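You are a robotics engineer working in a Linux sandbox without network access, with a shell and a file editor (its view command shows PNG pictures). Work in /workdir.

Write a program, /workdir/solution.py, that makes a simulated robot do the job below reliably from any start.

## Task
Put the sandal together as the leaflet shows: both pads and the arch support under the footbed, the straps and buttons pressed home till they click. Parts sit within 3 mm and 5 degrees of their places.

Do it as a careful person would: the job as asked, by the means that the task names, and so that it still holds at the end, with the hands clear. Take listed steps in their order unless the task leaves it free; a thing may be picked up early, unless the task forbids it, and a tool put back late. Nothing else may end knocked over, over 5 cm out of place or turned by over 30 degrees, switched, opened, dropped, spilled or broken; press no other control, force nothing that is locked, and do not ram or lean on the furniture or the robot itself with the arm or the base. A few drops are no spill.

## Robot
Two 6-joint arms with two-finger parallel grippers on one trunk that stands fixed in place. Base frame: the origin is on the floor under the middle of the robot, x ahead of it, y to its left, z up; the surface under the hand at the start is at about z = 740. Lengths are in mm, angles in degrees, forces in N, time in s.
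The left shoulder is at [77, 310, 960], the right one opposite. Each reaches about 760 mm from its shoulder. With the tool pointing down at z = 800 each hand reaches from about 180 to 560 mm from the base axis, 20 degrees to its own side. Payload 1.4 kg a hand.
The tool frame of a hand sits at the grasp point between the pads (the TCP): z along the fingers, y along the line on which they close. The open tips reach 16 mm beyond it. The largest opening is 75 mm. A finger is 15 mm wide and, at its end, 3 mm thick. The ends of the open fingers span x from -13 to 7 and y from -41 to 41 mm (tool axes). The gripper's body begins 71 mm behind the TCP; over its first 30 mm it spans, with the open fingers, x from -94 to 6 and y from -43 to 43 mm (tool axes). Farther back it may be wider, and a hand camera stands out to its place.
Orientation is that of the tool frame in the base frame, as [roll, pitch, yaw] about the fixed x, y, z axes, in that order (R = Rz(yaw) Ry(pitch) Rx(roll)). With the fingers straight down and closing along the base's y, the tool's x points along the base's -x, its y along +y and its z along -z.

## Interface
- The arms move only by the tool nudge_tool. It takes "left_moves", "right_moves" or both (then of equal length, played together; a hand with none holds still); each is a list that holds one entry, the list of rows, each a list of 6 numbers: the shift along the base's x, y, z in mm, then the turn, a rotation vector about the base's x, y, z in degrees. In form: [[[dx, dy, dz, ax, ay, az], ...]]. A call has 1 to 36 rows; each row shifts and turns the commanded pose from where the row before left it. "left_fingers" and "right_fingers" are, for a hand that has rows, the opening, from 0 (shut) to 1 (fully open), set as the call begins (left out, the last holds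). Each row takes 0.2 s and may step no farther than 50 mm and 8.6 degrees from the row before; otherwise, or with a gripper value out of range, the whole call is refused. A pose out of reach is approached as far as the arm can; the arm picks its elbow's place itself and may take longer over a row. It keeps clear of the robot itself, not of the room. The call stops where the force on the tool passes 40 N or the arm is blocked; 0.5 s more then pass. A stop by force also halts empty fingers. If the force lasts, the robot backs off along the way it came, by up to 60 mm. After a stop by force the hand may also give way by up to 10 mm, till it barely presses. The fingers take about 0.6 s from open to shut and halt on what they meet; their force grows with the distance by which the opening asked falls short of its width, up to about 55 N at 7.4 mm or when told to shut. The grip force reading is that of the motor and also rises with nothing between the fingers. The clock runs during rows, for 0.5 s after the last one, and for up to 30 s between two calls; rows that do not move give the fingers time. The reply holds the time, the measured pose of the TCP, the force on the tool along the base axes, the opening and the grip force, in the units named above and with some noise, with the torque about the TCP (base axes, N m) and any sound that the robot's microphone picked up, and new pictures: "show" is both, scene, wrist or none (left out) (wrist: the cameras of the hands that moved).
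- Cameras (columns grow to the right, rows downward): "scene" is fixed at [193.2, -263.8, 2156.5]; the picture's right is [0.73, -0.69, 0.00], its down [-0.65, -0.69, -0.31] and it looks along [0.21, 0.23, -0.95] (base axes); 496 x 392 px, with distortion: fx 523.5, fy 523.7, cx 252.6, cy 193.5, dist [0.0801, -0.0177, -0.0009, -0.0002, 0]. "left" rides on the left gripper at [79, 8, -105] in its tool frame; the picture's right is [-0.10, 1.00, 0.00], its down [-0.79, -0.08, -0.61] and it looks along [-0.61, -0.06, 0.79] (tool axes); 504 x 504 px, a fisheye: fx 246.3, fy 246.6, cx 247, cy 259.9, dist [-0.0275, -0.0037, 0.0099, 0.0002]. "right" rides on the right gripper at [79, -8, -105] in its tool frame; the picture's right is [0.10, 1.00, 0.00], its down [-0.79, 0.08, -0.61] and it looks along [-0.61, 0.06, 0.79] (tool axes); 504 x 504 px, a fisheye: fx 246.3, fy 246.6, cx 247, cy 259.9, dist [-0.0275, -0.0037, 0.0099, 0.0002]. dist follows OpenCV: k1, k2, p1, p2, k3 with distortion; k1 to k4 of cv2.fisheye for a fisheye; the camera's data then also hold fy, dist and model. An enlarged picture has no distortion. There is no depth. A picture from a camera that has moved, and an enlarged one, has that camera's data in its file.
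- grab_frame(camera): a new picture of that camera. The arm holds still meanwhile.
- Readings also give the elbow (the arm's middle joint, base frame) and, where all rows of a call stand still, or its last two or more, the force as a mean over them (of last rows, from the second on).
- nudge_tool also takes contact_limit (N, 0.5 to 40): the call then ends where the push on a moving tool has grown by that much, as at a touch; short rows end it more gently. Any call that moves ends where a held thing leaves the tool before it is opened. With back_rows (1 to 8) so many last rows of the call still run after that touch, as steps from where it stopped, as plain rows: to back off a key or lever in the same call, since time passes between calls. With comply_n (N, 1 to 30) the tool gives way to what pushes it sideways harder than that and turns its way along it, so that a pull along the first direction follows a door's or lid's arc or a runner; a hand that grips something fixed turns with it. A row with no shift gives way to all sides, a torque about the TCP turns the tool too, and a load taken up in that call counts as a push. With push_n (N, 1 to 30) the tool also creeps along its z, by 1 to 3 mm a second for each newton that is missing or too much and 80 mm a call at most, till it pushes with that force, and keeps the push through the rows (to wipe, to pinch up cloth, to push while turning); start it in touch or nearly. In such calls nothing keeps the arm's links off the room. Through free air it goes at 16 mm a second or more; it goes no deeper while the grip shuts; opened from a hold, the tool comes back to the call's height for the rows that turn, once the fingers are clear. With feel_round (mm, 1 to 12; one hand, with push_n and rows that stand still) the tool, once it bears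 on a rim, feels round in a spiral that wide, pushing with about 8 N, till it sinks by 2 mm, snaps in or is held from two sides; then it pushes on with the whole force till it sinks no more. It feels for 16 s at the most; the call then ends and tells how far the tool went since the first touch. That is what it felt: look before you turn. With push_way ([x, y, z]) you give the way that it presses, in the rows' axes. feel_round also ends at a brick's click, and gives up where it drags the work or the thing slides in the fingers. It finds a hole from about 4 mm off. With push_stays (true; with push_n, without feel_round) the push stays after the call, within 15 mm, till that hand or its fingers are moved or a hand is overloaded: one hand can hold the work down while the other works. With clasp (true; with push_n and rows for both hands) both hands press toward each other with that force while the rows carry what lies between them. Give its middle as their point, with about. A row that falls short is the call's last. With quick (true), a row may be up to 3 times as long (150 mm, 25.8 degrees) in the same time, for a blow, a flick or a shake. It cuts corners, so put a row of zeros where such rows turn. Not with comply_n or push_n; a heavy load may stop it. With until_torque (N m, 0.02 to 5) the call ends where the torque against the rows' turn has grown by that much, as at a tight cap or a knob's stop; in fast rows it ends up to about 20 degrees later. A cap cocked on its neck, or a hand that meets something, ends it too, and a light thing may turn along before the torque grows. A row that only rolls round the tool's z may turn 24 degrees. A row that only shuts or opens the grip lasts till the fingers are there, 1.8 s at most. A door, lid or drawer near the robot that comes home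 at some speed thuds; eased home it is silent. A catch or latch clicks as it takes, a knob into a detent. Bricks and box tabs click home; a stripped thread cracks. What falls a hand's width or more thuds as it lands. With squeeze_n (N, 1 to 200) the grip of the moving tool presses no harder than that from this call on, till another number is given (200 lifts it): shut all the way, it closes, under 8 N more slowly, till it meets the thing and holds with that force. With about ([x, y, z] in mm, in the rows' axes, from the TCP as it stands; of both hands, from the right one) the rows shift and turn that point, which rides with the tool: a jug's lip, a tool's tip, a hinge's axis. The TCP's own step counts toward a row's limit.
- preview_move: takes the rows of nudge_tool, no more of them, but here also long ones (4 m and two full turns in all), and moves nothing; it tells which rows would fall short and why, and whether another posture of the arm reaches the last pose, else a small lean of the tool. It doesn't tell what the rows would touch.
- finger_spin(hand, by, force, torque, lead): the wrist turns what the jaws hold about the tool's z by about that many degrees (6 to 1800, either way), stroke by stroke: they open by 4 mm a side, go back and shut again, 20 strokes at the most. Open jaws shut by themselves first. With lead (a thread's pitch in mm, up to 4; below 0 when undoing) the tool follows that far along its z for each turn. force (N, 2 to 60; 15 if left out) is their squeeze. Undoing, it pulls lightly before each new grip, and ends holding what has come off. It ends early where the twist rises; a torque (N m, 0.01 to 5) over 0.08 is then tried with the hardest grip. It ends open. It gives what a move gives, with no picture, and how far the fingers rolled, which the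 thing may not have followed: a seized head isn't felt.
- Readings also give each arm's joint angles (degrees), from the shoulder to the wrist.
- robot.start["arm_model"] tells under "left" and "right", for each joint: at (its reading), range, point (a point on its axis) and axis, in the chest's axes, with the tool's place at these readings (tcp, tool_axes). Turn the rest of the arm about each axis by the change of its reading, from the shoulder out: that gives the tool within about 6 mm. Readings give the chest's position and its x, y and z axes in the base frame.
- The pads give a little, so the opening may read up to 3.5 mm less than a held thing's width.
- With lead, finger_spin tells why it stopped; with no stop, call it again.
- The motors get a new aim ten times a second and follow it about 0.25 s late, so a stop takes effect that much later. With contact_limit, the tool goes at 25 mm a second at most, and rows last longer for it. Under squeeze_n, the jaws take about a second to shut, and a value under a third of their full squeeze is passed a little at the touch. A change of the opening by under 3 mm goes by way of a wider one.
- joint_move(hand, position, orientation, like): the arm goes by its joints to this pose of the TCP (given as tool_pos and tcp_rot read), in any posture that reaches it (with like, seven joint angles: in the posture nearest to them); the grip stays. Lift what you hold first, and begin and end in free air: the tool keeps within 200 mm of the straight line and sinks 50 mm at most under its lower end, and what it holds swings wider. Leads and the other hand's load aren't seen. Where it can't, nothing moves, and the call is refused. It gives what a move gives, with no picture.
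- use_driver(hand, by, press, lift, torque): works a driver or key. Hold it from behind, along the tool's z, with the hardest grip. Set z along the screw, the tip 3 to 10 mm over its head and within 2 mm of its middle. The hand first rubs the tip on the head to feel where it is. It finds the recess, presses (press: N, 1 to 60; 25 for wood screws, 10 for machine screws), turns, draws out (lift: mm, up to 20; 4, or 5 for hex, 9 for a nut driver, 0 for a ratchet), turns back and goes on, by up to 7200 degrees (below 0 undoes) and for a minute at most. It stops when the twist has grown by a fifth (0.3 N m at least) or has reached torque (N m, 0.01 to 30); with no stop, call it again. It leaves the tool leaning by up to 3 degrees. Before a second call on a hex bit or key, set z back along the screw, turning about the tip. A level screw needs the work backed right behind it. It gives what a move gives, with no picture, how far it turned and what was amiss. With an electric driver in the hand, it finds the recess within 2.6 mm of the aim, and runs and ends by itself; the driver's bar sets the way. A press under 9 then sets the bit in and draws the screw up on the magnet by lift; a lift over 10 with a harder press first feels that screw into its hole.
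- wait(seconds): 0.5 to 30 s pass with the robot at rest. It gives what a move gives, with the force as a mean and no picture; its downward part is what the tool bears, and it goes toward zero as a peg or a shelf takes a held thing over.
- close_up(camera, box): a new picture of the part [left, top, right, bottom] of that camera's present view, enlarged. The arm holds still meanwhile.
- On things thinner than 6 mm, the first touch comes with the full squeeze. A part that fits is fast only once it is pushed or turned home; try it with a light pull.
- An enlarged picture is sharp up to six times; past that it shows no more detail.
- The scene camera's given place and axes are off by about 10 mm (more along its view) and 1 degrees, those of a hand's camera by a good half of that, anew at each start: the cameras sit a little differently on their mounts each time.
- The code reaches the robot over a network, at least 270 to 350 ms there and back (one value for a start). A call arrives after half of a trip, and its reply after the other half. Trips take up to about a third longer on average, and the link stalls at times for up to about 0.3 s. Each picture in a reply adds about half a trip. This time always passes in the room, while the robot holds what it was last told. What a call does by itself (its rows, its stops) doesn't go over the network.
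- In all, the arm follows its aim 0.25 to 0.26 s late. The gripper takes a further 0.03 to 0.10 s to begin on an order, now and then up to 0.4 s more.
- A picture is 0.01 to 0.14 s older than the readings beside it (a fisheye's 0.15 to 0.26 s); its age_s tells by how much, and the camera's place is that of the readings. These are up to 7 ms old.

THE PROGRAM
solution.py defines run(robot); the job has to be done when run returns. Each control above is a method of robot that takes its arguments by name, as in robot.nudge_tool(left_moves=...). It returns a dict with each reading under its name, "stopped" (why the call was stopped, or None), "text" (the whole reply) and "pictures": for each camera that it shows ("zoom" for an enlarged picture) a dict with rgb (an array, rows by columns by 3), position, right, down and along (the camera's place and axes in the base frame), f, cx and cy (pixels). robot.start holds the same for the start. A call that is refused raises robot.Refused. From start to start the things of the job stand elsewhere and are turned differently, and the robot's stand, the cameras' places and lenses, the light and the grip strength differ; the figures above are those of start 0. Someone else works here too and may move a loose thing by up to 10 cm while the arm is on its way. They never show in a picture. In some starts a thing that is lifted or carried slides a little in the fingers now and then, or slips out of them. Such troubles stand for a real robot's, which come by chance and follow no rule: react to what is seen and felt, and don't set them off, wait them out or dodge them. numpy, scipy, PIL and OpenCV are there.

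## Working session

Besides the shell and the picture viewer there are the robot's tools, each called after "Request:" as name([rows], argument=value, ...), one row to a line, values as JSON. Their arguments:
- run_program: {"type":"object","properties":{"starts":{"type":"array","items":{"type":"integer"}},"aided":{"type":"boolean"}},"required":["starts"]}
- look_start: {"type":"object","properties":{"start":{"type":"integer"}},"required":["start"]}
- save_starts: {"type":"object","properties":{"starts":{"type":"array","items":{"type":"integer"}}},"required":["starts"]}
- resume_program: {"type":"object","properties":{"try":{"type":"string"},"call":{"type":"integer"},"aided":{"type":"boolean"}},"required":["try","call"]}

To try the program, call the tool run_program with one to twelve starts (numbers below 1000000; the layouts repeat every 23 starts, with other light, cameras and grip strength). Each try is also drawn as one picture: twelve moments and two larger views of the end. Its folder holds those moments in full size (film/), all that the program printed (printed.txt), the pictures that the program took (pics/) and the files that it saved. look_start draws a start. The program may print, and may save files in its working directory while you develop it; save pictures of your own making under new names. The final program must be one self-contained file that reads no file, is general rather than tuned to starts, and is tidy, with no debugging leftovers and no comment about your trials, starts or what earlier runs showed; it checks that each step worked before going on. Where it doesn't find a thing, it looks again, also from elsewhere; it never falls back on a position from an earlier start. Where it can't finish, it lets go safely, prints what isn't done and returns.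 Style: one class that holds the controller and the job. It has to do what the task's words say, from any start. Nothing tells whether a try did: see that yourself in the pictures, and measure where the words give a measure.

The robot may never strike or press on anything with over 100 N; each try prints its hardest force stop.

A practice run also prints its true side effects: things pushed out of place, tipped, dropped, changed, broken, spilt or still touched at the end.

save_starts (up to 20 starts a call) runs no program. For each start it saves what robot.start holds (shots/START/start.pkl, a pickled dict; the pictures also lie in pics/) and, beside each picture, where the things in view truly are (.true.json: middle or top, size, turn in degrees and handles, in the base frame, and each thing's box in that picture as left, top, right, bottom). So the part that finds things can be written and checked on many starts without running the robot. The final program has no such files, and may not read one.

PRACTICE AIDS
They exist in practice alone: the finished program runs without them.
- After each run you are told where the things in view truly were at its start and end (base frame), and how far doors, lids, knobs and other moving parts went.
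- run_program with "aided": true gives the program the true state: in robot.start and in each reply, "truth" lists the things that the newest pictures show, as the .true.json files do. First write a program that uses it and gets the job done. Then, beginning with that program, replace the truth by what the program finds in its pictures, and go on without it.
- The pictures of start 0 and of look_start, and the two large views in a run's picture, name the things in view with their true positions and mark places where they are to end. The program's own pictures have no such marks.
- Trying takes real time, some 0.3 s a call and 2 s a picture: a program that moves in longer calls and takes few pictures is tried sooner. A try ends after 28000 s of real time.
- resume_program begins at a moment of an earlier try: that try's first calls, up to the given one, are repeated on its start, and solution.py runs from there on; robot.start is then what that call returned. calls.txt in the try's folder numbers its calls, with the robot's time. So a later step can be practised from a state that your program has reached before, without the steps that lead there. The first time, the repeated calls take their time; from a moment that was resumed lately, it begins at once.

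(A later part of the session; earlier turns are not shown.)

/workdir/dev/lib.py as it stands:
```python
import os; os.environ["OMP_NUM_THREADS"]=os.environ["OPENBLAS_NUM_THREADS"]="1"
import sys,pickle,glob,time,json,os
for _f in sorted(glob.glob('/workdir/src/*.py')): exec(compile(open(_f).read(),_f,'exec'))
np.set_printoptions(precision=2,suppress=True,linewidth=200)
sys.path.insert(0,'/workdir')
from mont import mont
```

```bash
cd /workdir; cat src/10_geom.py src/30_parts.py
```

```text
from types import SimpleNamespace as Record

import cv2
import numpy as np
from scipy.interpolate import CubicSpline
from scipy.linalg import block_diag
from scipy.optimize import least_squares
from scipy.spatial import cKDTree
from scipy.spatial.transform import Rotation

# ---------------------------------------------------------------- rigid motions (mm, degrees)

X, Y, Z = np.eye(3)
HANDS = ("left", "right")
TABLE = 740.0


def unit(v):
    v = np.asarray(v, float)
    return v / (np.linalg.norm(v, axis=-1, keepdims=True) + 1e-12)


def norm(v):
    return float(np.linalg.norm(v))


def shift(vector):
    """The 4x4 shift by a vector. This and the next helpers also take stacks."""
    vector = np.asarray(vector, float)
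    T = np.tile(np.eye(4), vector.shape[:-1] + (1, 1))
    T[..., :3, 3] = vector
    return T


def turn(vector):
    """The 4x4 turn about the origin by a rotation vector."""
    vector = np.asarray(vector, float)
    T = shift(vector * 0)
    T[..., :3, :3] = Rotation.from_rotvec(vector.reshape(-1, 3), degrees=True).as_matrix().reshape(vector.shape + (3,))
    return T


def about(axis, degrees):
    return turn(np.multiply.outer(degrees, axis))


def inv(T):
    out = shift(-np.einsum("...ji,...j->...i", T[..., :3, :3], T[..., :3, 3]))
    out[..., :3, :3] = np.swapaxes(T[..., :3, :3], -1, -2)
    return out


def apply(T, points):
    points = np.asarray(points, float)
    return points @ np.swapaxes(T[..., :3, :3], -1, -2) + (T[..., None, :3, 3] if points.ndim > 1 else T[..., :3, 3])


def moved(T, step):
    """T shifted by step[:3] and turned about its own origin by step[3:], in the outer axes."""
    step = np.asarray(step, float)
    out = turn(step[..., 3:]) @ T
    out[..., :3, 3] = T[..., :3, 3] + step[..., :3]
    return out


def gap(T, start):
    """The step that takes start to T."""
    R = (T @ inv(start))[..., :3, :3]
    turned = Rotation.from_matrix(R.reshape(-1, 3, 3)).as_rotvec(degrees=True).reshape(R.shape[:-1])
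    return np.concatenate([T[..., :3, 3] - start[..., :3, 3], turned], -1)


def frame(origin, x, y, z):
    T = shift(origin)
    T[:3, :3] = Rotation.from_matrix(np.array([x, y, z], float).T).as_matrix()
    return T


def raised(T, height):
    return shift(np.multiply.outer(height, Z)) @ T


def angle(a, b):
    return float(np.degrees(np.arccos(np.clip(unit(a) @ unit(b), -1, 1))))


def heading(v):
    return float(np.degrees(np.arctan2(v[1], v[0])))


def swing(a, b):
    """The shortest turn that takes direction a to direction b."""
    return turn(unit(np.cross(a, b)) * angle(a, b))


def down(yaw=0.0, lean=0.0):
    """A tool that points down, its camera looking toward yaw, its tips leaning that way by lean."""
    return turn(Z * yaw) @ turn(Y * (180 - lean))


# ---------------------------------------------------------------- cameras

def project(cam, points):
    """Pixels of points that are given in the camera's axes."""
    x, y, z = np.atleast_2d(points).T
    k = cam.get("dist")
    if cam.get("model") == "fisheye":
        r = np.hypot(x, y) + 1e-9
        t = np.arctan2(r, z)
        s = t * np.polyval([k[3], k[2], k[1], k[0], 1], t * t) / r
        x, y = x * s, y * s
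    else:
        z = np.maximum(z, 1e-3)
        x, y = x / z, y / z
        if k is not None:
            r2 = np.minimum(x * x + y * y, 2.0)
            s = np.polyval([k[4], k[1], k[0], 1], r2)
            x, y = (x * s + 2 * k[2] * x * y + k[3] * (r2 + 2 * x * x),
                    y * s + 2 * k[3] * x * y + k[2] * (r2 + 2 * y * y))
    return np.c_[cam["f"] * x + cam["cx"], cam.get("fy", cam["f"]) * y + cam["cy"]]


def rays(cam, pixels):
    """Directions, in the camera's axes, in which it sees these pixels."""
    pixels = np.atleast_2d(np.asarray(pixels, float))
    flat = (pixels - [cam["cx"], cam["cy"]]) / cam["f"]
    for _ in range(8):
        out = np.c_[flat, np.ones(len(flat))]
        if cam.get("model") == "fisheye":
            t = np.linalg.norm(flat, axis=1)
            out = np.c_[unit(flat) * np.sin(t)[:, None], np.cos(t)]
        flat = flat + (pixels - project(cam, out)) / cam["f"]
    return unit(out)


def camera_pose(cam):
    return frame(cam["position"], cam["right"], cam["down"], cam["along"])


def sample(image, pixels):
    """Interpolated values of an image at an (n, m, 2) array of pixels."""
    return cv2.remap(image, pixels.astype(np.float32), None, cv2.INTER_LINEAR,
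                     borderMode=cv2.BORDER_REPLICATE)


# ---------------------------------------------------------------- the parts and what stands about them

# A part's origin lies in the middle of its underside. The outsole's x axis points to the toe.
SOLE_EDGE = smooth([
    (-131.9, 0.6), (-130.5, -10.1), (-125.8, -20.3), (-116.6, -29.6), (-103.9, -35.0), (-89.0, -37.7),
    (-71.6, -38.5), (-51.9, -38.4), (-32.1, -39.1), (-22.2, -40.8), (-17.9, -45.3), (-16.2, -49.8),
    (-13.0, -52.0), (3.6, -51.9), (7.2, -50.2), (12.3, -47.4), (19.6, -48.1), (24.9, -51.2), (27.8, -56.5),
    (30.7, -58.2), (47.2, -58.4), (50.6, -56.9), (54.1, -52.6), (61.6, -50.3), (67.8, -50.5), (71.6, -52.9),
    (75.2, -54.4), (92.4, -54.3), (94.7, -52.0), (95.6, -40.9), (100.1, -34.9), (111.3, -26.0), (122.5, -14.2),
    (129.1, -2.5), (131.1, 8.0), (129.7, 18.0), (123.8, 28.6), (112.2, 38.5), (100.9, 44.9), (96.5, 49.1),
    (94.8, 55.4), (91.8, 58.0), (75.5, 57.9), (71.8, 56.3), (67.4, 52.2), (60.1, 51.0), (54.1, 51.9),
    (50.2, 55.2), (46.6, 56.1), (29.9, 55.9), (27.3, 52.3), (27.0, 43.5), (22.7, 37.2), (16.5, 34.2),
    (11.1, 33.5), (7.0, 35.2), (3.2, 36.4), (-13.6, 36.4), (-16.1, 34.4), (-18.5, 29.9), (-23.0, 26.6),
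    (-29.0, 25.7), (-41.2, 28.4), (-56.1, 31.7), (-71.0, 34.8), (-85.7, 36.3), (-99.2, 35.5), (-110.3, 32.9),
    (-119.6, 27.4), (-126.5, 19.5), (-130.5, 10.5)], 2)
CAVITY_EDGE = smooth([
    (-127.3, 0.6), (-126.1, -9.2), (-121.0, -19.4), (-110.0, -28.2), (-91.4, -33.0), (-71.6, -34.2),
    (-51.8, -34.1), (-32.1, -34.9), (-17.3, -36.2), (-0.1, -39.4), (17.2, -43.1), (34.5, -46.2), (51.7, -47.1),
    (69.0, -44.2), (86.5, -37.6), (103.6, -26.6), (118.4, -12.1), (126.9, 8.0), (119.7, 26.5), (104.6, 37.9),
    (87.4, 44.5), (70.0, 46.7), (52.6, 45.5), (35.5, 39.0), (17.9, 29.8), (0.4, 23.4), (-16.7, 20.4),
    (-31.5, 21.7), (-51.3, 26.2), (-71.0, 30.3), (-90.7, 31.9), (-108.9, 28.6), (-119.6, 21.3), (-125.5, 11.5)], 3)
HEEL_POCKET, BALL_POCKET, ARCH_POCKET = (-89.4, 0.1), (57.2, 0.1), (-16.6, -7.9)
TOE_SLOTS, MIDDLE_SLOTS, INSTEP_SLOTS = (83.1, 1.7, 100), (39.2, -1.1, 102), (-4.7, -7.7, 76)  # x, y, span
POCKET_FLOOR, SLOT_FLOOR, CAVITY_FLOOR, RIM = 5.5, 9.0, 11.0, 19.0
BOARD_TOP, SOCKET_TOP = TABLE + 9, TABLE + 20
BRIGHT, YELLOWISH, REDDISH, BLUISH = (1 / 3, 1 / 3, 1 / 3), (0.5, 0.5, -1), (1, -0.6, -0.4), (-1, 0, 1)
WARM, GREENISH, WHITISH = (1, 0, -1), (-0.75, 1.5, -0.75), (0, 0, 1)
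LEEWAY = 10.0  # by which the fingers open wider than a part
PAD_MIDDLE = np.array([1.0, 0, 10])
LEANS = np.arange(-37.5, 38, 7.5)
STEEP = np.array([-60, -52.5, -45, 45, 52.5, 60])
ALL_ROUND = np.arange(-180, 180, 7.5)
ANY_SLANT = np.c_[circle(30, n=12), np.zeros(12)]


def grips(place, leans, width, seating=lambda side, lean: (lean / 20) ** 2, sides=(0,), depth=0.0, skews=(0, 0), rise=0.0):
    """Grips that close along the y axis of the frame place and come down its z axis, leaning.

    width is the part's there, and seating gives the cost of seating the part so held. The hand may
    come askew, turned about z and x by up to skews; the part then comes round as the fingers shut.
    Tilted about x, the hand stays higher by rise for each degree.
    """
    yaws, tilts = (np.unique(np.linspace(-limit, limit, 7)) for limit in skews)
    slants = [(raised(about(Z, yaw) @ about(X, tilt), rise * abs(tilt)), (yaw / 8) ** 2 + (tilt / (0.4 * skews[1] + 1)) ** 2)
              for yaw in yaws for tilt in tilts]
    tools = [(about(Z, side) @ about(Y, 180 - lean) @ shift(depth * Z - PAD_MIDDLE), seating(side, lean))
             for side in sides for lean in leans]
    return [Record(pose=place @ tool, width=width, seating=cost,
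                   ways=[(place @ slant @ tool, skew + 4 * (skew > 1e-6)) for slant, skew in slants]) for tool, cost in tools]


def between(points, T, width):
    """Where, along the line on which they close, a part's points lie between the fingers of a hand at T."""
    x, y, z = apply(inv(T), points).T
    return y[(z < 17) & (x < 9.5) & (x > 0.86 * z - 18) & (np.abs(y) < width / 2 + 22)]


def squared(points, hold):
    """A grip on a band that bends about x, turned till the fingers lie flattest on it."""
    middle = apply(hold.pose, PAD_MIDDLE)
    poses = shift(middle) @ about(X, np.arange(-30, 31, 3.0)) @ shift(-middle) @ hold.pose
    y, T = min(((between(points, T, hold.width), T) for T in poses), key=lambda option: np.ptp(option[0]))
    T = T @ shift(Y * (y.max() + y.min()) / 2)
    return Record(pose=T, width=np.ptp(y), seating=hold.seating, ways=[(T, (np.ptp(y) - hold.width) ** 2 / 8)])


def ways_to_grip(points, holds):
    """How a hand may come to each of the holds, centred on the part's points between its fingers and clear of all others."""
    tree, out = cKDTree(points), []
    for k, hold in enumerate(holds):
        for T, cost in hold.ways:
            y = between(points, T, hold.width)
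            T, opening = T @ shift(Y * (y.max() + y.min()) / 2), min(np.ptp(y) + LEEWAY, FULL_OPENING)
            hand = np.vstack([apply(T @ shift(-Z * back), HAND + OPENS * opening) for back in (0, 6, 15)])
            if opening - np.ptp(y) > 5.5 and tree.query(hand, distance_upper_bound=5)[0].min() > 2.5:
                out.append((k, T, opening, cost + (LEEWAY - opening + np.ptp(y)) ** 2 / 4))
    return out


def hooks(right, left, height, bearing):
    """Poses of shut fingers from which they can draw a sole sideways, to its right or left; those directions; and costs.

    The tips stand at this height by the sole's centre of mass, at these values of y; bearing tells whether
    they bear down as they draw. The more the fingers slope, the sooner they ride up.
    """
    poses, ways, costs = map(np.array, zip(*(
        (shift((3, y, 0)) @ down(side * 90 + yaw, lean) @ about(Z, roll) @ shift(-16 * Z), -side * Y, ((lean + abs(roll) / 6) / 15) ** 2)
        for side, y in ((1, right), (-1, left)) for yaw in range(-30, 31, 15) for lean in range(8, 45, 6) for roll in (-90, 0, 90))))
    return Record(poses=raised(poses, height - apply(poses, HAND)[..., 2].min(-1)), ways=ways, costs=costs, bearing=bearing)


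def make_part(name, colour, shape, folds=1, holds=(), seat=(0, 0, 0), entry=0.0, rests=(), bulk=None, **more):
    """folds tells the symmetry about z, entry how far the part sinks into its seat on the outsole,
    and rests by which turns it may lie other than upright. Its top is what shows of it when it is seated.
    slants are the turns from which it falls upright (1) or onto its side (0) by itself."""
    points = skin(bulk or shape)
    middle = (points.min(0) + points.max(0)) / 2
    lying = [shift(np.r_[-apply(T, middle)[:2], -apply(T, shape.V)[:, 2].min()]) @ T for T in turn([np.zeros(3), *rests])]
    sunk = max(min(entry, RIM - seat[2]), 0)
    top = Record(**{**vars(shape), "V": np.maximum(shape.V, [-np.inf, -np.inf, sunk]),
                    "sign": shape.sign * (shape.V[shape.edges, 2].max(1) >= sunk)})
    part = Record(name=name, colour=colour, shape=shape, top=top, skin=points, middle=middle, rests=np.array(lying),
                  radius=np.linalg.norm(points - middle, axis=1).max(), folds=about(Z, np.arange(folds) * 360 / folds),
                  seat=shift(seat), entry=entry, pose=None, clear=False, seated=False, doubted=False, missed=[], tried=[],
                  clicks="forces" in more,
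                  **{"forces": (), "hooks": None, "tolerance": 1.0, "covers": (), "reversible": False, "slants": {}, **more})
    if holds:
        numbers, poses, openings, costs = map(np.array, zip(*ways_to_grip(points, holds)))
        used, numbers = np.unique(numbers, return_inverse=True)
        part.grips, part.widths, part.seating = (np.array([getattr(holds[k], key) for k in used]) for key in ("pose", "width", "seating"))
        part.ways = Record(grip=numbers, poses=poses, openings=openings, costs=costs)
    return part


def make_outsole():
    lofts = [prism(SOLE_EDGE, [(0, 0), (RIM - 1.8, 0), (RIM, 1.8)], caps=(False, False), sign=-1),
             prism(CAVITY_EDGE, [(RIM, -1.8), (RIM - 1.8, 0), (CAVITY_FLOOR, 0)], recess=True, crease=1)]
    for edge in circle(17.6, HEEL_POCKET), circle(21.6, BALL_POCKET), oblong(67.2, 23.4, 9.6, ARCH_POCKET):
        lofts.append(prism(edge, [(CAVITY_FLOOR, 0), (POCKET_FLOOR, 0)], recess=True, crease=0))
    for x, y, span in TOE_SLOTS, MIDDLE_SLOTS, INSTEP_SLOTS:
        lofts += [prism(oblong(14.8, 4.9, 0, (x, y + side * span / 2)), [(RIM, -1.7), (RIM - 1.7, 0), (SLOT_FLOOR, 0)],
                        recess=True, crease=1) for side in (-1, 1)]
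    waist = [hold for x in (-33, -40) for hold in grips(shift((x, -6, 11)) @ about(Z, -6), LEANS, 66, sides=(0, 180), skews=(6, 6))]
    return make_part("outsole", "black", solid(BRIGHT, *lofts), 1, waist, hooks=hooks(ARCH_POCKET[1], ARCH_POCKET[1], POCKET_FLOOR + 3, True),
                     bulk=joined([prism(SOLE_EDGE, [(0, 0), (CAVITY_FLOOR, 0)]), *lofts[:2]]))


def make_pad(name, colour, tint, radius, pocket):
    shape = solid(tint, prism(circle(radius), [(0, 1), (1, 0), (12.4, 0), (14, 1.2)]))
    holds = grips(shift(Z * 12.5), LEANS, 2 * radius, lambda side, lean: (lean / (14 if lean > 0 else 20)) ** 2)
    holds += grips(shift(Z * 9), STEEP, 2 * radius, lambda side, lean: np.inf)
    return make_part(name, colour, shape, 24, holds, (*pocket, POCKET_FLOOR), CAVITY_FLOOR - POCKET_FLOOR, [90 * Y],
                     tolerance=0.6, proud=3, reversible=True, slants={1: ANY_SLANT})


def make_arch():
    shape = solid(WHITISH, prism(oblong(66, 22.2, 9), [(0, 1.2), (1.2, 0), (12.5, 0), (14, 1.5)]))
    holds = grips(shift(Z * 13), LEANS, 22, skews=(27, 18))
    holds += grips(shift(Z * 12.5) @ about(Z, 90), np.r_[LEANS, STEEP], 66, lambda side, lean: 6 + (lean / 20) ** 2 if lean in LEANS else np.inf)
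    return make_part("arch support", "white", shape, 2, holds, (*ARCH_POCKET, POCKET_FLOOR), CAVITY_FLOOR - POCKET_FLOOR, [90 * X],
                     tolerance=0.6, proud=3, reversible=True, slants={1: [30 * X, -30 * X]})


def make_footbed():
    def shows_outsole(side, lean):
        return (lean / 20) ** 2 if (lean > 10) == (side == 0) else np.inf

    shape = solid(WARM, prism(CAVITY_EDGE, [(0, 1.8), (1, 0.8), (16.4, 0.8), (18, 2.4)]))
    waist = grips(shift((-24, -7.4, 14)) @ about(Z, -4.8), LEANS, 54.2, shows_outsole, (0, 180), skews=(27, 9))
    return make_part("footbed", "tan", shape, 1, waist, (0, 0, CAVITY_FLOOR), RIM - CAVITY_FLOOR, hooks=hooks(54, -68, 4, False),
                     proud=5, covers=("heel pad", "arch support", "ball pad"))


def make_strap(name, colour, tint, slots, height, stud):
    """A band on two tabs, whose centre line is a superellipse that reaches this height."""
    half = slots[2] / 2
    a = np.linspace(0, np.pi / 2, 300)
    line = np.vstack([(half, 10), np.c_[half * np.cos(a) ** 0.685, 15 + (height - 15) * np.sin(a) ** 0.685]])
    run = np.r_[0, np.cumsum(np.linalg.norm(np.diff(line, axis=0), axis=1))]
    line = np.column_stack([np.interp(np.linspace(0, run[-1], 13), run, column) for column in line.T])
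    line = np.vstack([line, line[-2::-1] * [-1, 1]])
    normal = unit(np.gradient(line, axis=0))[:, ::-1] * [1, -1]
    normal[[0, -1]] = (1, 0), (-1, 0)
    outer = line + normal * 2.5
    inner = line - normal * (2.5 + 3.5 * np.maximum(0, 1 - np.abs(line[:, :1]) / 25))
    rings = [[(x, *p) for x, p in ((10, o), (11, o - n), (11, i + n), (10, i), (-10, i), (-11, i + n), (-11, o - n), (-10, o))]
             for o, i, n in zip(outer, inner, normal)]
    lofts = [loft(rings)] + [prism(oblong(14, 4, 0, (0, y)), [(0, 1.2), (1.2, 0), (10, 0)], caps=(True, False))
                             for y in (-half, half)]
    shape = solid(tint, *lofts)
    if stud:
        post = prism(circle(2.7, n=12), [(height + 2.5, 0), (height + 7.8, 0), (height + 9, 1.2)])
        shape = joined([shape, solid(YELLOWISH, post)])
    holds = grips(shift(Z * (height - 1.7)) @ about(Z, 90), LEANS, 22, lambda side, lean: (lean / 12) ** 2, depth=5, skews=(27, 18))
    points = skin(shape, 2)
    for k in 2, 4, 6, 8:
        across = np.r_[0, normal[k]]
        place = frame((0, *line[k]), np.cross(across, X), across, X)
        holds += [squared(points, hold) for hold in grips(place, ALL_ROUND, 5, lambda side, lean: np.inf, (0, 180))]
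    return make_part(name, colour, shape, 2, holds, (*slots[:2], SLOT_FLOOR), RIM - SLOT_FLOOR,
                     [90 * Y] if stud else [90 * Y, 180 * Y], forces=(18, 25, 30), proud=6, covers=("footbed",), crown=height + 4.5,
                     slants={0: [35 * Y, -35 * Y]})


def make_button(strap):
    shape = solid(YELLOWISH, prism(circle(10), [(12, 9), (11.5, 5.5), (10.4, 2.3), (9.4, 0.9), (8.2, 0), (0, 0)], crease=3, vagueness=1.2),
                  prism(circle(3.2, n=16), [(0, -1.1), (1.1, 0)], recess=True, crease=0, sign=2))
    holds = grips(shift(Z * 8), ALL_ROUND[np.abs(ALL_ROUND) < 50], 20, lambda side, lean: (lean / 5) ** 2 if abs(lean) < 20 else np.inf,
                  skews=(0, 18), rise=0.2)
    holds += grips(shift(Z * 4), ALL_ROUND[np.abs(ALL_ROUND) > 50], 20, lambda side, lean: np.inf)
    return make_part(f"button of the {strap.name}", "brass", shape, 24, holds, strap.seat[:3, 3] + Z * strap.crown,
                     4.5, [90 * Y, 180 * Y], forces=(12, 18, 24), proud=3.5, covers=(strap.name,),
                     slants={1: ANY_SLANT, 0: [9 * Y, -9 * Y]})


def make_steps():
    """The parts that go into the outsole, in the order of the leaflet."""
    middle = make_strap("middle strap", "white", WHITISH, MIDDLE_SLOTS, 63.2, True)
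    instep = make_strap("instep strap", "blue", BLUISH, INSTEP_SLOTS, 77.5, True)
    return [make_pad("heel pad", "orange", WARM, 17, HEEL_POCKET), make_arch(),
            make_pad("ball pad", "yellow", YELLOWISH, 21, BALL_POCKET), make_footbed(),
            make_strap("toe strap", "red", REDDISH, TOE_SLOTS, 50.1, False), middle, instep,
            make_button(middle), make_button(instep)]


def make_board():
    """The green top of a board."""
    return make_part("board", "green", solid(GREENISH, prism(oblong(277.6, 277.6), [(0, 0), (0.05, 0)])), 4)


def make_leaflet():
    """An A3 sheet that leans back from its lower edge, along x."""
    sheet = loft([[(x + back, y, z) for x, y, z in ((0, -210, 0), (0, 210, 0), (135, 210, 265), (135, -210, 265))]
                  for back in (0, 1)])
    side = np.linspace((5, 200, 6), (75, 200, 143), 8)
    return make_part("leaflet", "white", solid(BRIGHT, sheet),
                     border=np.vstack([np.linspace(side[0] * [1, -1, 1], side[0], 40), side, side * [1, -1, 1]]))
```

```bash
cd /workdir; cat dev/sol_faults.py; echo ------; cat dev/sol_main.py; echo -----; cat dev/build.py; echo ----; for s in 322 323 324 326 327; do echo "== $s"; grep -n "Setback\|fault\|Fault\|Not done\|together" runs/034_start$s/printed.txt | head -30; done
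```

```text
exec(open('/workdir/dev/hook.py').read())
class Faulty(Dev):
    def __init__(s,robot):
        super().__init__(robot); r=np.random.default_rng(int(abs(robot.start['left_force'][0]*1e3+robot.start['right_tool_pos'][0]*100))); s.r=r
        def off(d): return shift(np.r_[apply(about(Z,r.uniform(0,360)),X*d)[:2],0])
        st=s.steps; k=r.permutation(3); b=r.permutation(2)
        s.wrong={st[r.integers(3)].name:[off(r.uniform(3,6))], 'footbed':[shift((2.8*r.choice([-1,1]),0,0)) if r.random()<.5 else off(8)@about(Z,r.uniform(-6,6))],
                 st[4+k[0]].name:[off(r.uniform(4,7))], st[7+b[0]].name:[off(r.uniform(4,7))]}
        s.deaf={st[4+k[1]].name,st[7+b[1]].name}
    def listen(s,arm):
        if arm.held and arm.held.name in s.deaf and 'snap' in (s.readings.get('heard') or ''):
            s.deaf.remove(arm.held.name); say('FAULT deaf'); print('FAULT deaf',arm.held.name); return
        super().listen(arm)
    def seat(s,arm,fold):
        part=arm.held
        if not s.wrong.get(part.name): return super().seat(arm,fold)
        D=s.wrong[part.name].pop(); say('FAULT',part.name,fmt(D[:3,3])); print('FAULT',part.name); work=s.outsole.pose
        over=lambda h: raised(work@part.seat@D@fold,part.entry+h)
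        s.travel(arm,s.joints_for(arm,over(26)@arm.grip)); s.close_in(arm,over(18)@arm.grip); s.close_in(arm,over(8)@arm.grip)
        work=s.aim(arm,work); s.hover(arm,over(4),1); s.press(arm,4,6); s.leave_seated(arm,work)
def run(robot):
    j=Faulty(robot)
    try: j.run()
    finally: j.dump()
------
exec(open('/workdir/dev/hook.py').read())
def run(robot):
    j=Dev(robot)
    try: j.run()
    finally: j.dump()
-----
import glob,re,sys
s='\n\n'.join(open(f).read().strip('\n')+'\n' for f in sorted(glob.glob('/workdir/src/*.py')))
s=s.replace('    def note(self, *things):\n        pass\n\n','')
s=re.sub(r'^ *self\.note\(.*\n','',s,flags=re.M)
s=re.sub(r'\n{4,}','\n\n\n',s)
assert 'note(' not in s
compile(s,'solution','exec')
open(sys.argv[1] if len(sys.argv)>1 else '/workdir/dev/built.py','w').write(s); print(len(s.splitlines()),'lines; longest',max(map(len,s.splitlines())))
----
== 322
2:Setback: the heel pad does not sit in its place.
4:Setback: the footbed does not sit in its place.
8:Setback: something has popped out.
10:Setback: the button of the instep strap does not sit in its place.
11:Setback: the button of the instep strap is not where it was seen.
12:Setback: the button of the instep strap is not where it was seen.
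13:Setback: the button of the instep strap is not where it was seen.
14:Setback: the button of the instep strap is not where it was seen.
15:Setback: the button of the instep strap is not where it was seen.
16:Setback: the button of the instep strap is not where it was seen.
17:Not done: button of the instep strap
== 323
2:Setback: the arch support does not sit in its place.
3:Setback: the footbed has slipped out of the left hand.
5:Setback: the footbed does not sit in its place.
7:Setback: the toe strap does not sit in its place.
8:Setback: the instep strap has slipped out of the right hand.
11:Setback: the button of the middle strap does not sit in its place.
12:Setback: the outsole is not where it was seen.
13:Setback: something has popped out.
14:Setback: stopped in row 4 (right hand): the force on the tool passed its limit at 52 N (the readings are from after the stop); the commanded pose is now the measured one.
15:Setback: something has popped out.
16:Setback: the right hand does not get where it should.
17:Setback: stopped in row 5 (right hand): the force on the tool passed its limit at 41 N (the readings are from after the stop); the commanded pose is now the measured one.
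18:Setback: the right hand does not get where it should.
19:Setback: stopped in row 3 (right hand): the force on the tool passed its limit at 46 N (the readings are from after the stop); the commanded pose is now the measured one.
20:Setback: the right hand does not get where it should.
21:Setback: stopped in row 3 (right hand): the force on the tool passed its limit at 41 N (the readings are from after the stop); the commanded pose is now the measured one.
22:Setback: the right hand does not get where it should.
23:Not done: button of the instep strap
== 324
2:Setback: the heel pad does not sit in its place.
3:Setback: the arch support is not where it was seen.
6:Setback: the middle strap does not sit in its place.
10:Setback: the button of the instep strap does not sit in its place.
11:Setback: the button of the instep strap is not where it was seen.
12:Setback: the button of the instep strap is not where it was seen.
13:Setback: the button of the instep strap is not where it was seen.
14:Setback: the button of the instep strap is not where it was seen.
15:Setback: the button of the instep strap is not where it was seen.
16:Setback: the button of the instep strap is not where it was seen.
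17:Setback: the button of the instep strap is not where it was seen.
18:Not done: button of the instep strap
== 326
2:Setback: the arch support does not sit in its place.
5:Setback: the middle strap does not sit in its place.
6:Setback: the middle strap is not where it was seen.
9:Setback: the button of the middle strap does not sit in its place.
10:Setback: the button of the instep strap is not where it was seen.
11:Setback: no hand reaches the button of the instep strap.
12:Setback: no hand reaches the button of the instep strap.
13:Setback: no hand reaches the button of the instep strap.
14:Setback: no hand reaches the button of the instep strap.
15:Setback: no hand reaches the button of the instep strap.
16:Setback: no hand reaches the button of the instep strap.
17:Setback: no hand reaches the button of the instep strap.
18:Not done: button of the instep strap
== 327
2:Setback: the heel pad does not sit in its place.
4:Setback: the footbed does not sit in its place.
6:Setback: the toe strap does not sit in its place.
9:Setback: something has popped out.
11:Setback: the button of the instep strap does not sit in its place.
12:Setback: the button of the instep strap is not where it was seen.
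13:Setback: the button of the instep strap is not where it was seen.
14:Setback: no hand reaches the button of the instep strap.
15:Setback: no hand reaches the button of the instep strap.
16:Setback: no hand reaches the button of the instep strap.
17:Setback: the button of the instep strap is not where it was seen.
18:Not done: button of the instep strap
```

```bash
cd /workdir; grep -n "" runs/034_start323/notes.txt | sed -n '/FAULT button/,$p' | cut -c1-210 | head -90
```

```text
307:FAULT button of the middle strap [2.4 -4.4 0.0]
308:#700 bmid grip [0.3 -0.0 -0.4 -0.2 0.3 -0.1] share=0.93 merit=158.00
309:#700 bmid aim [-0.6 0.9 2.0 -0.1 -0.6 0.2] share=0.82 merit=141.71
310:#710 bmid align  share=0.83 merit=68.47
311:#710 bmid align  share=0.76 merit=83.04
312:#710 bmid check  off=9.42 share=0.21
313:#715 bmid align  share=0.81 merit=57.86
314:#715 bmid align  share=0.83 merit=70.00
315:#715 bmid check  off=9.95 share=0.55
316:#749 outs find  score=0.57 at=[ 469. -226.  741.]
317:#749 bmid find  score=0.27 at=[ 253. -544.  747.]
318:#749 bins find  score=0.13 at=[ 496. -281.  757.]
319:#749 outs survey 
320:#749 outs work [306 -228 740] cost=4.50 stay=11.64
321:#755 outs locate d[2.9 -0.5 -1.0 -0.1 -0.7 0.3] tilt 0 share=0.80 merit=83.17
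322:#759 toe  align  share=0.82 merit=83.84
323:#759 toe  align  share=0.75 merit=84.47
324:#759 toe  check  off=0.36 share=0.90
325:#763 midd align  share=0.87 merit=123.18
326:#763 midd align  share=0.73 merit=81.61
327:#763 midd check  off=0.43 share=0.85
328:#768 bmid locate d[3.9 0.8 7.1 1.3 1.1 4.8] tilt 0 share=0.93 merit=511.00
329:#768 bmid plan  hand=1 k=45 cost=1.64 ease=1.64 skew=0.00
330:#771 bmid pregrasp d[-1.4 0.2 2.5 0.0 -1.1 1.1] tilt 1 share=0.87 merit=102.29
331:#775 bmid closed w 18.7 off=[-0.3 -0.3  0.3 -0.1 -0.   0.3] opening=29.97
332:#777 bmid grip [-0.1 0.1 -1.2 -0.2 -0.3 -0.1] share=1.00 merit=147.00
333:#777 bmid place  place=0 goals=1 cost=0.00
334:#781 bmid grip [0.4 -0.1 -0.4 -0.3 -0.2 -0.0] share=0.73 merit=84.41
335:#781 bmid aim [-0.4 2.5 2.3 -0.0 -0.0 0.3] share=0.80 merit=136.20
336:#784 bmid grip [0.1 0.0 -0.0 -0.0 -0.5 0.0] share=0.86 merit=131.54
337:#784 bmid aim [-0.7 2.1 2.6 0.0 0.2 0.0] share=0.82 merit=128.63
338:#785 bmid ready [0.7 0.5 9.3 -0.1 -0.0 0.3] F[1 -2 7]
339:#786 bmid touch [0.7 1.7 8.6 0.5 -0.0 0.0] F[-3 -1 8]
340:#788 bmid aim [0.2 2.0 1.5 -0.1 -0.1 0.1] share=0.76 merit=109.06
341:#788 bmid entered [-0.2 1.8 9.8 0.6 0.2 29.9] F[-3 -1 8]
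342:#792 bmid grip [0.1 0.0 -0.1 -0.0 -0.4 0.1] share=0.88 merit=139.57
343:#792 bmid aim [0.0 1.8 2.5 -0.1 -0.2 0.2] share=0.77 merit=115.33
344:#793 bmid ready [0.6 -0.4 9.1 -0.4 0.1 0.0] F[-3 -1 5]
345:#794 bmid touch [0.7 1.3 8.1 0.3 -0.0 -0.1] F[4 -2 11]
346:#796 bmid aim [0.1 2.0 1.6 -0.1 -0.2 0.2] share=0.75 merit=105.79
347:#796 bmid entered [0.6 1.1 9.0 0.1 -0.0 30.0] F[4 -2 11]
348:#800 bmid grip [0.1 0.0 0.1 -0.1 -0.5 -0.1] share=0.76 merit=97.07
349:#800 bmid aim [0.2 2.2 2.2 -0.1 -0.1 0.2] share=0.76 merit=113.67
350:#801 bmid ready [-0.1 0.9 9.3 0.0 -0.2 -0.0] F[0 -0 4]
351:#802 bmid touch [2.0 2.6 5.8 0.7 -0.6 -0.2] F[-4 -1 9]
352:#804 bmid aim [0.1 1.7 1.0 -0.1 0.1 0.2] share=0.75 merit=106.33
353:#804 bmid entered [2.1 3.1 6.9 0.6 -1.0 29.7] F[-4 -1 9]
354:#808 bmid grip [0.3 0.1 -0.1 0.5 -1.5 0.2] share=0.78 merit=102.73
355:#808 bmid aim [0.5 2.4 1.8 -0.1 -0.0 0.1] share=0.85 merit=145.65
356:#812 bmid ready [0.2 0.7 8.5 -0.1 0.0 -0.0] F[-1 -1 2]
357:     #813  snap
358:#813 bmid touch [0.3 -0.4 -1.4 -0.1 0.0 -0.2] F[1 -1 12]
359:#821 bmid align  share=0.77 merit=79.38
360:#821 bmid align  share=0.78 merit=69.08
361:#821 bmid check  off=1.02 share=0.85
362:#825 bins locate d[-35.5 16.3 62.9 5.3 -3.8 3.2] tilt 2 share=0.81 merit=232.00
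363:#825 bins plan  hand=1 k=45 cost=0.00 ease=0.00 skew=0.00
364:#828 bins pregrasp d[-1.0 1.9 -6.3 -1.1 -0.1 -0.4] tilt 2 share=0.91 merit=111.00
365:#832 bins closed w 18.5 off=[ 0.9  0.7 -1.  -0.1 -0.  -0.2] opening=29.97
366:#834 bins grip [-0.9 0.1 1.4 0.1 0.1 0.1] share=1.00 merit=149.00
367:#834 bins place  place=0 goals=1 cost=0.00
368:#838 bins grip [0.0 0.1 0.6 -0.1 -1.6 -0.0] share=0.93 merit=165.25
369:#838 bins aim [5.9 1.2 -0.3 0.2 0.1 0.5] share=0.08 merit=-199.30
370:#839 bins place  place=0 goals=0 cost=0.00
371:     #840 stopped in row 18 (right hand): the force on the tool passed its limit at 63 N (the readings are from after the stop); the commanded pose is now the measured one pop
372:#841 bins place  place=0 goals=0 cost=0.00
373:     #842 stopped in row 4 (right hand): the force on the tool passed its limit at 52 N (the readings are from after the stop); the commanded pose is now the measured one 
374:#843 bins place  place=0 goals=0 cost=0.00
375:     #844 stopped in row 6 (right hand): the force on the tool passed its limit at 62 N (the readings are from after the stop); the commanded pose is now the measured one pop
376:#845 bins place  place=0 goals=0 cost=0.00
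377:#848 bins place  place=0 goals=0 cost=0.00
378:     #849 stopped in row 5 (right hand): the force on the tool passed its limit at 41 N (the readings are from after the stop); the commanded pose is now the measured one 
379:#850 bins place  place=0 goals=0 cost=0.00
380:#853 bins place  place=0 goals=0 cost=0.00
381:     #855 stopped in row 3 (right hand): the force on the tool passed its limit at 46 N (the readings are from after the stop); the commanded pose is now the measured one 
382:#856 bins place  place=0 goals=0 cost=0.00
383:#859 bins place  place=0 goals=0 cost=0.00
384:     #861 stopped in row 3 (right hand): the force on the tool passed its limit at 41 N (the readings are from after the stop); the commanded pose is now the measured one 
385:#862 bins place  place=0 goals=0 cost=0.00
```

```bash
cd /workdir; cat dev/t_g.py; cat dev/t_c.py; cat dev/hook.py
```

```text
# t_g.py run:call ... : the last view at or before call, with the fitted outline of the last note at that call
exec(open('/workdir/dev/hook.py').read())
ims=[]
for spec in sys.argv[1:]:
    run,calls=spec.split(':'); j,log=load(run)
    for c in calls.split(','):
        back=c.count('-'); c=int(c.strip('-'))
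        n=[x for x in log if x['kind'] in('grip','locate','pregrasp','aim','check') and x['call']<=c][-1]
        e=[x for x in log if x['kind']=='view' and x['call']<=c][-1-back]; v=getview(j,e,n['state']); a=bgr(v,1.6); part=next(p for p in j.parts if p.name==n['part']); f=n['found']
        if n['kind']=='grip': outline(a,v,j.whole(part).shape,j.tool(v.arm)@f['pose']@inv(v.arm.grip),r=22)
        elif n['kind']=='aim': outline(a,v,j.whole(j.outsole).shape,f['pose'],n=300,r=20); outline(a,v,part.shape,j.held_pose(v.arm),(0,255,255),n=60,r=18)
        elif n['kind']!='check': outline(a,v,j.whole(part).shape,f['pose'],r=22)
        cv2.putText(a,'%s #%d %s %.2f'%(run[-3:],e['call'],n['kind'],f['share']),(5,25),0,.8,(0,255,0),2); ims.append(a)
mont(ims,'/workdir/pics/a.png',min(len(ims),3 if len(ims)<7 else 4),400)
exec(open('/workdir/dev/hook.py').read())
j,log=load(sys.argv[1]); lo,hi=int(sys.argv[2]),int(sys.argv[3])
for e in log:
    if e['kind']=='call' and lo<=e['call']<=hi:
        a=e['args']; r=e['reply']
        h='left' if 'left_moves' in a or a.get('camera')=='left' else 'right'
        if e['name']!='nudge_tool': print(e['call'],e['name'],h); continue
        rows=np.array(a[h+'_moves'][0])
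        j.readings=r; arm=j.arms[HANDS.index(h)]
        print(e['call'],'/'.join(e['by'][-4:-1]),h[0],len(rows),fmt(rows.sum(0),0),{k:v for k,v in a.items() if 'moves' not in k},'->',fmt(r[h+'_tool_pos'],0),'J',fmt(r[h+'_joint angles'],0),'q',fmt(j.joints(arm),0),'F',fmt(r[h+'_force'],0),'w',r[h+'_gripper_width'])
        if len(sys.argv)>4: print('    ',r['text'][:int(sys.argv[4])].replace('\n',' | '))
# dev harness: logs views and states
exec(open('/workdir/dev/lib.py').read())
import copy,traceback
def snap(j):
    return dict(arms=[dict(errors=a.errors,mount=a.mount,grey=a.grey,grip=a.grip,held=a.held and a.held.name,parked=a.parked,lag=a.lag,sag=a.sag,goal=a.goal,samples=a.samples,span=a.span) for a in j.arms],
      parts=[{k:v for k,v in vars(p).items() if k in('pose','seated','doubted','clear')} for p in j.parts+j.boards+[j.leaflet]],sockets=j.sockets,
      readings={k:v for k,v in j.readings.items() if k not in('pictures','truth')})
def restore(j,s):
    for a,d in zip(j.arms,s['arms']): vars(a).update(d); a.held=next((p for p in j.parts if p.name==d['held']),None)
    for p,d in zip(j.parts+j.boards+[j.leaflet],s['parts']): vars(p).update({'clear':True,**d})
    j.sockets=s['sockets']; j.readings=s['readings']
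class Spy:
    def __init__(s,robot,job): s.robot=robot; s.job=job; s.start=robot.start; s.Refused=robot.Refused; s.n=0
    def __getattr__(s,name):
        def call(**k):
            r=getattr(s.robot,name)(**k); s.n+=1
            s.job.log.append(dict(kind='call',name=name,call=s.n,args=k,by=[f.name for f in traceback.extract_stack()[-6:-1]],reply={a:b for a,b in r.items() if a!='pictures'}))
            if r.get('stopped') or r.get('heard'): say('     #%d'%s.n,r.get('stopped') or '',r.get('heard') or '')
            return r
        return call
def say(*a): print(*a,file=open('notes.txt','a'))
def fmt(v,n=1): return '['+' '.join('%.*f'%(n,x) for x in v)+']'
class Dev(SandalJob):
    def __init__(s,robot): s.log=[]; s.tag=''; s.npic=0; super().__init__(Spy(robot,s))
    def view(s,arm,cam):
        v=super().view(arm,cam); c={k:x for k,x in cam.items() if k!='rgb'}
        s.log.append(dict(kind='view',hand=arm.hand,cam=c,n=s.npic,call=s.robot.n,state=snap(s),by=[f.name for f in traceback.extract_stack()[-6:-1]],tag=s.tag)); s.npic+=1; return v
    def note(s,kind,part,f=None):
        f=f or Record(); s.log.append(dict(kind=kind,state=snap(s),part=part.name,found={k:v for k,v in vars(f).items()},call=s.robot.n)); o=''
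        arm=next((a for a in s.arms if a.held),None) or next((a for a in s.arms if not a.parked),s.arms[0])
        if kind in('locate','pregrasp'): o='d'+fmt(gap(f.pose@shift(part.middle),part.pose@shift(part.middle)))+' tilt %.0f'%angle(f.pose[:3,2],Z)
        elif kind=='grip': o=fmt(gap(f.pose,np.eye(4)))
        elif kind=='aim': o=fmt(gap(f.pose@part.seat,s.outsole.pose@part.seat))
        elif kind=='closed': o='w %.1f'%s.width(arm)
        elif kind=='work': o=fmt(f.pose[:3,3],0)
        elif 'pose' in vars(f) and arm.held: o=fmt(gap(s.tool(arm)@inv(arm.grip),f.pose))+' F'+fmt(s.readings[arm.hand+'_force'],0)
        say('#%d %s %s %s'%(s.robot.n,part.name[:4] if 'button' not in part.name else 'b'+part.name[14:17],kind,o),*('%s=%.2f'%(k,v) if isinstance(v,float) else '%s=%s'%(k,v) for k,v in vars(f).items() if k not in('pose','information','drift','hits')))
    def dump(s): pickle.dump((s.robot.start,s.log),open('log.pkl','wb'))
def load(run):
    d=glob.glob(f'/workdir/runs/{run}')[0]; st,log=pickle.load(open(d+'/log.pkl','rb')); j=SandalJob(Record(start=st,Refused=KeyError))
    files=[f for f in sorted(glob.glob(d+'/pics/*.png'),key=lambda f:int(os.path.basename(f).split('_')[0])) if not os.path.basename(f).startswith('000_')]
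    for e in log:
        if e['kind']=='view': e['file']=files[e['n']-sum(x['kind']=='view' for x in log)]
    return j,log
def getview(j,e,state=None):
    restore(j,state or e['state']); j.readings=e['state']['readings']
    return j.view(j.arms[HANDS.index(e['hand'])],dict(e['cam'],rgb=cv2.imread(e['file'])[:,:,::-1].copy()))
def bgr(v,g=1.3): return np.clip(v.cam['rgb'][:,:,::-1]*float(g),0,255).astype('uint8').copy()
def dots(a,v,P,col=(0,255,0),r=14):
    for u in project(v.cam,apply(inv(v.pose),P)):
        if np.abs(u).max()<2000: cv2.circle(a,(int(u[0]*16+.5),int(u[1]*16+.5)),r,col,-1,cv2.LINE_AA,4)
    return a
def outline(a,v,shape,T,col=(255,0,255),n=150,r=16):
    P=contour(shape,inv(v.pose)@T,v,n).P
    return dots(a,v,apply(T,P),col,r) if len(P) else a
def truth(s):
    out=[]
    for s2 in (s%23,s%23+23):
      for f in glob.glob(f'/workdir/shots/{s2}/pics/*.true.json'):
        for t in json.load(open(f))['things']:
            if not any(u['name']==t['name'] and norm(np.subtract(u['centre'],t['centre']))<15 for u in out): out.append(t)
    return out
def gauge(j,tr):
    A=[];B=[]
    for b in j.boards:
        t=min([t for t in tr if 'board' in t['name']],key=lambda t:norm(t['centre']-b.pose[:3,3])); A.append(t['centre'][:2]+[749]); B.append(b.pose[:3,3])
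    A=np.array(A);B=np.array(B); W=shift(B.mean(0))@about(Z,heading(B[1]-B[0])-heading(A[1]-A[0]))@shift(-A.mean(0))
    for t in tr: t['c']=apply(W,t['centre']); t['y']=t['yaw']+heading(W[:3,0])
    return W
def match(part,tr):
    return min([t for t in tr if part.name.split()[0] in t['name'] and 'board' not in t['name']],key=lambda t:norm(t['c']-apply(part.pose,part.middle)))
```

```bash
cd /workdir; for f in runs/02[0-9]_start*/printed.txt runs/03[0-9]_start*/printed.txt; do n=$(grep -c "slipped" $f); [ $n -gt 0 ] && echo "$f: $(grep slipped $f | sed 's/Setback: the //; s/ has slipped out of the//' | tr '\n' ' ')"; done; ls -d runs/02[0-9]_start* runs/03[0-9]_start* | wc -l; df -h /workdir | tail -1
```

```text
runs/020_start165/printed.txt: outsole right hand. outsole right hand. outsole right hand. 
runs/021_start174/printed.txt: arch support left hand. 
runs/024_start216/printed.txt: footbed left hand. 
runs/028_start250/printed.txt: arch support left hand. 
runs/033_start317/printed.txt: button of the middle strap right hand. 
runs/033_start319/printed.txt: button of the instep strap right hand. 
runs/034_start323/printed.txt: footbed left hand. instep strap right hand. 
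79
/dev/vda        252G  7.9G   74G  10% /
```

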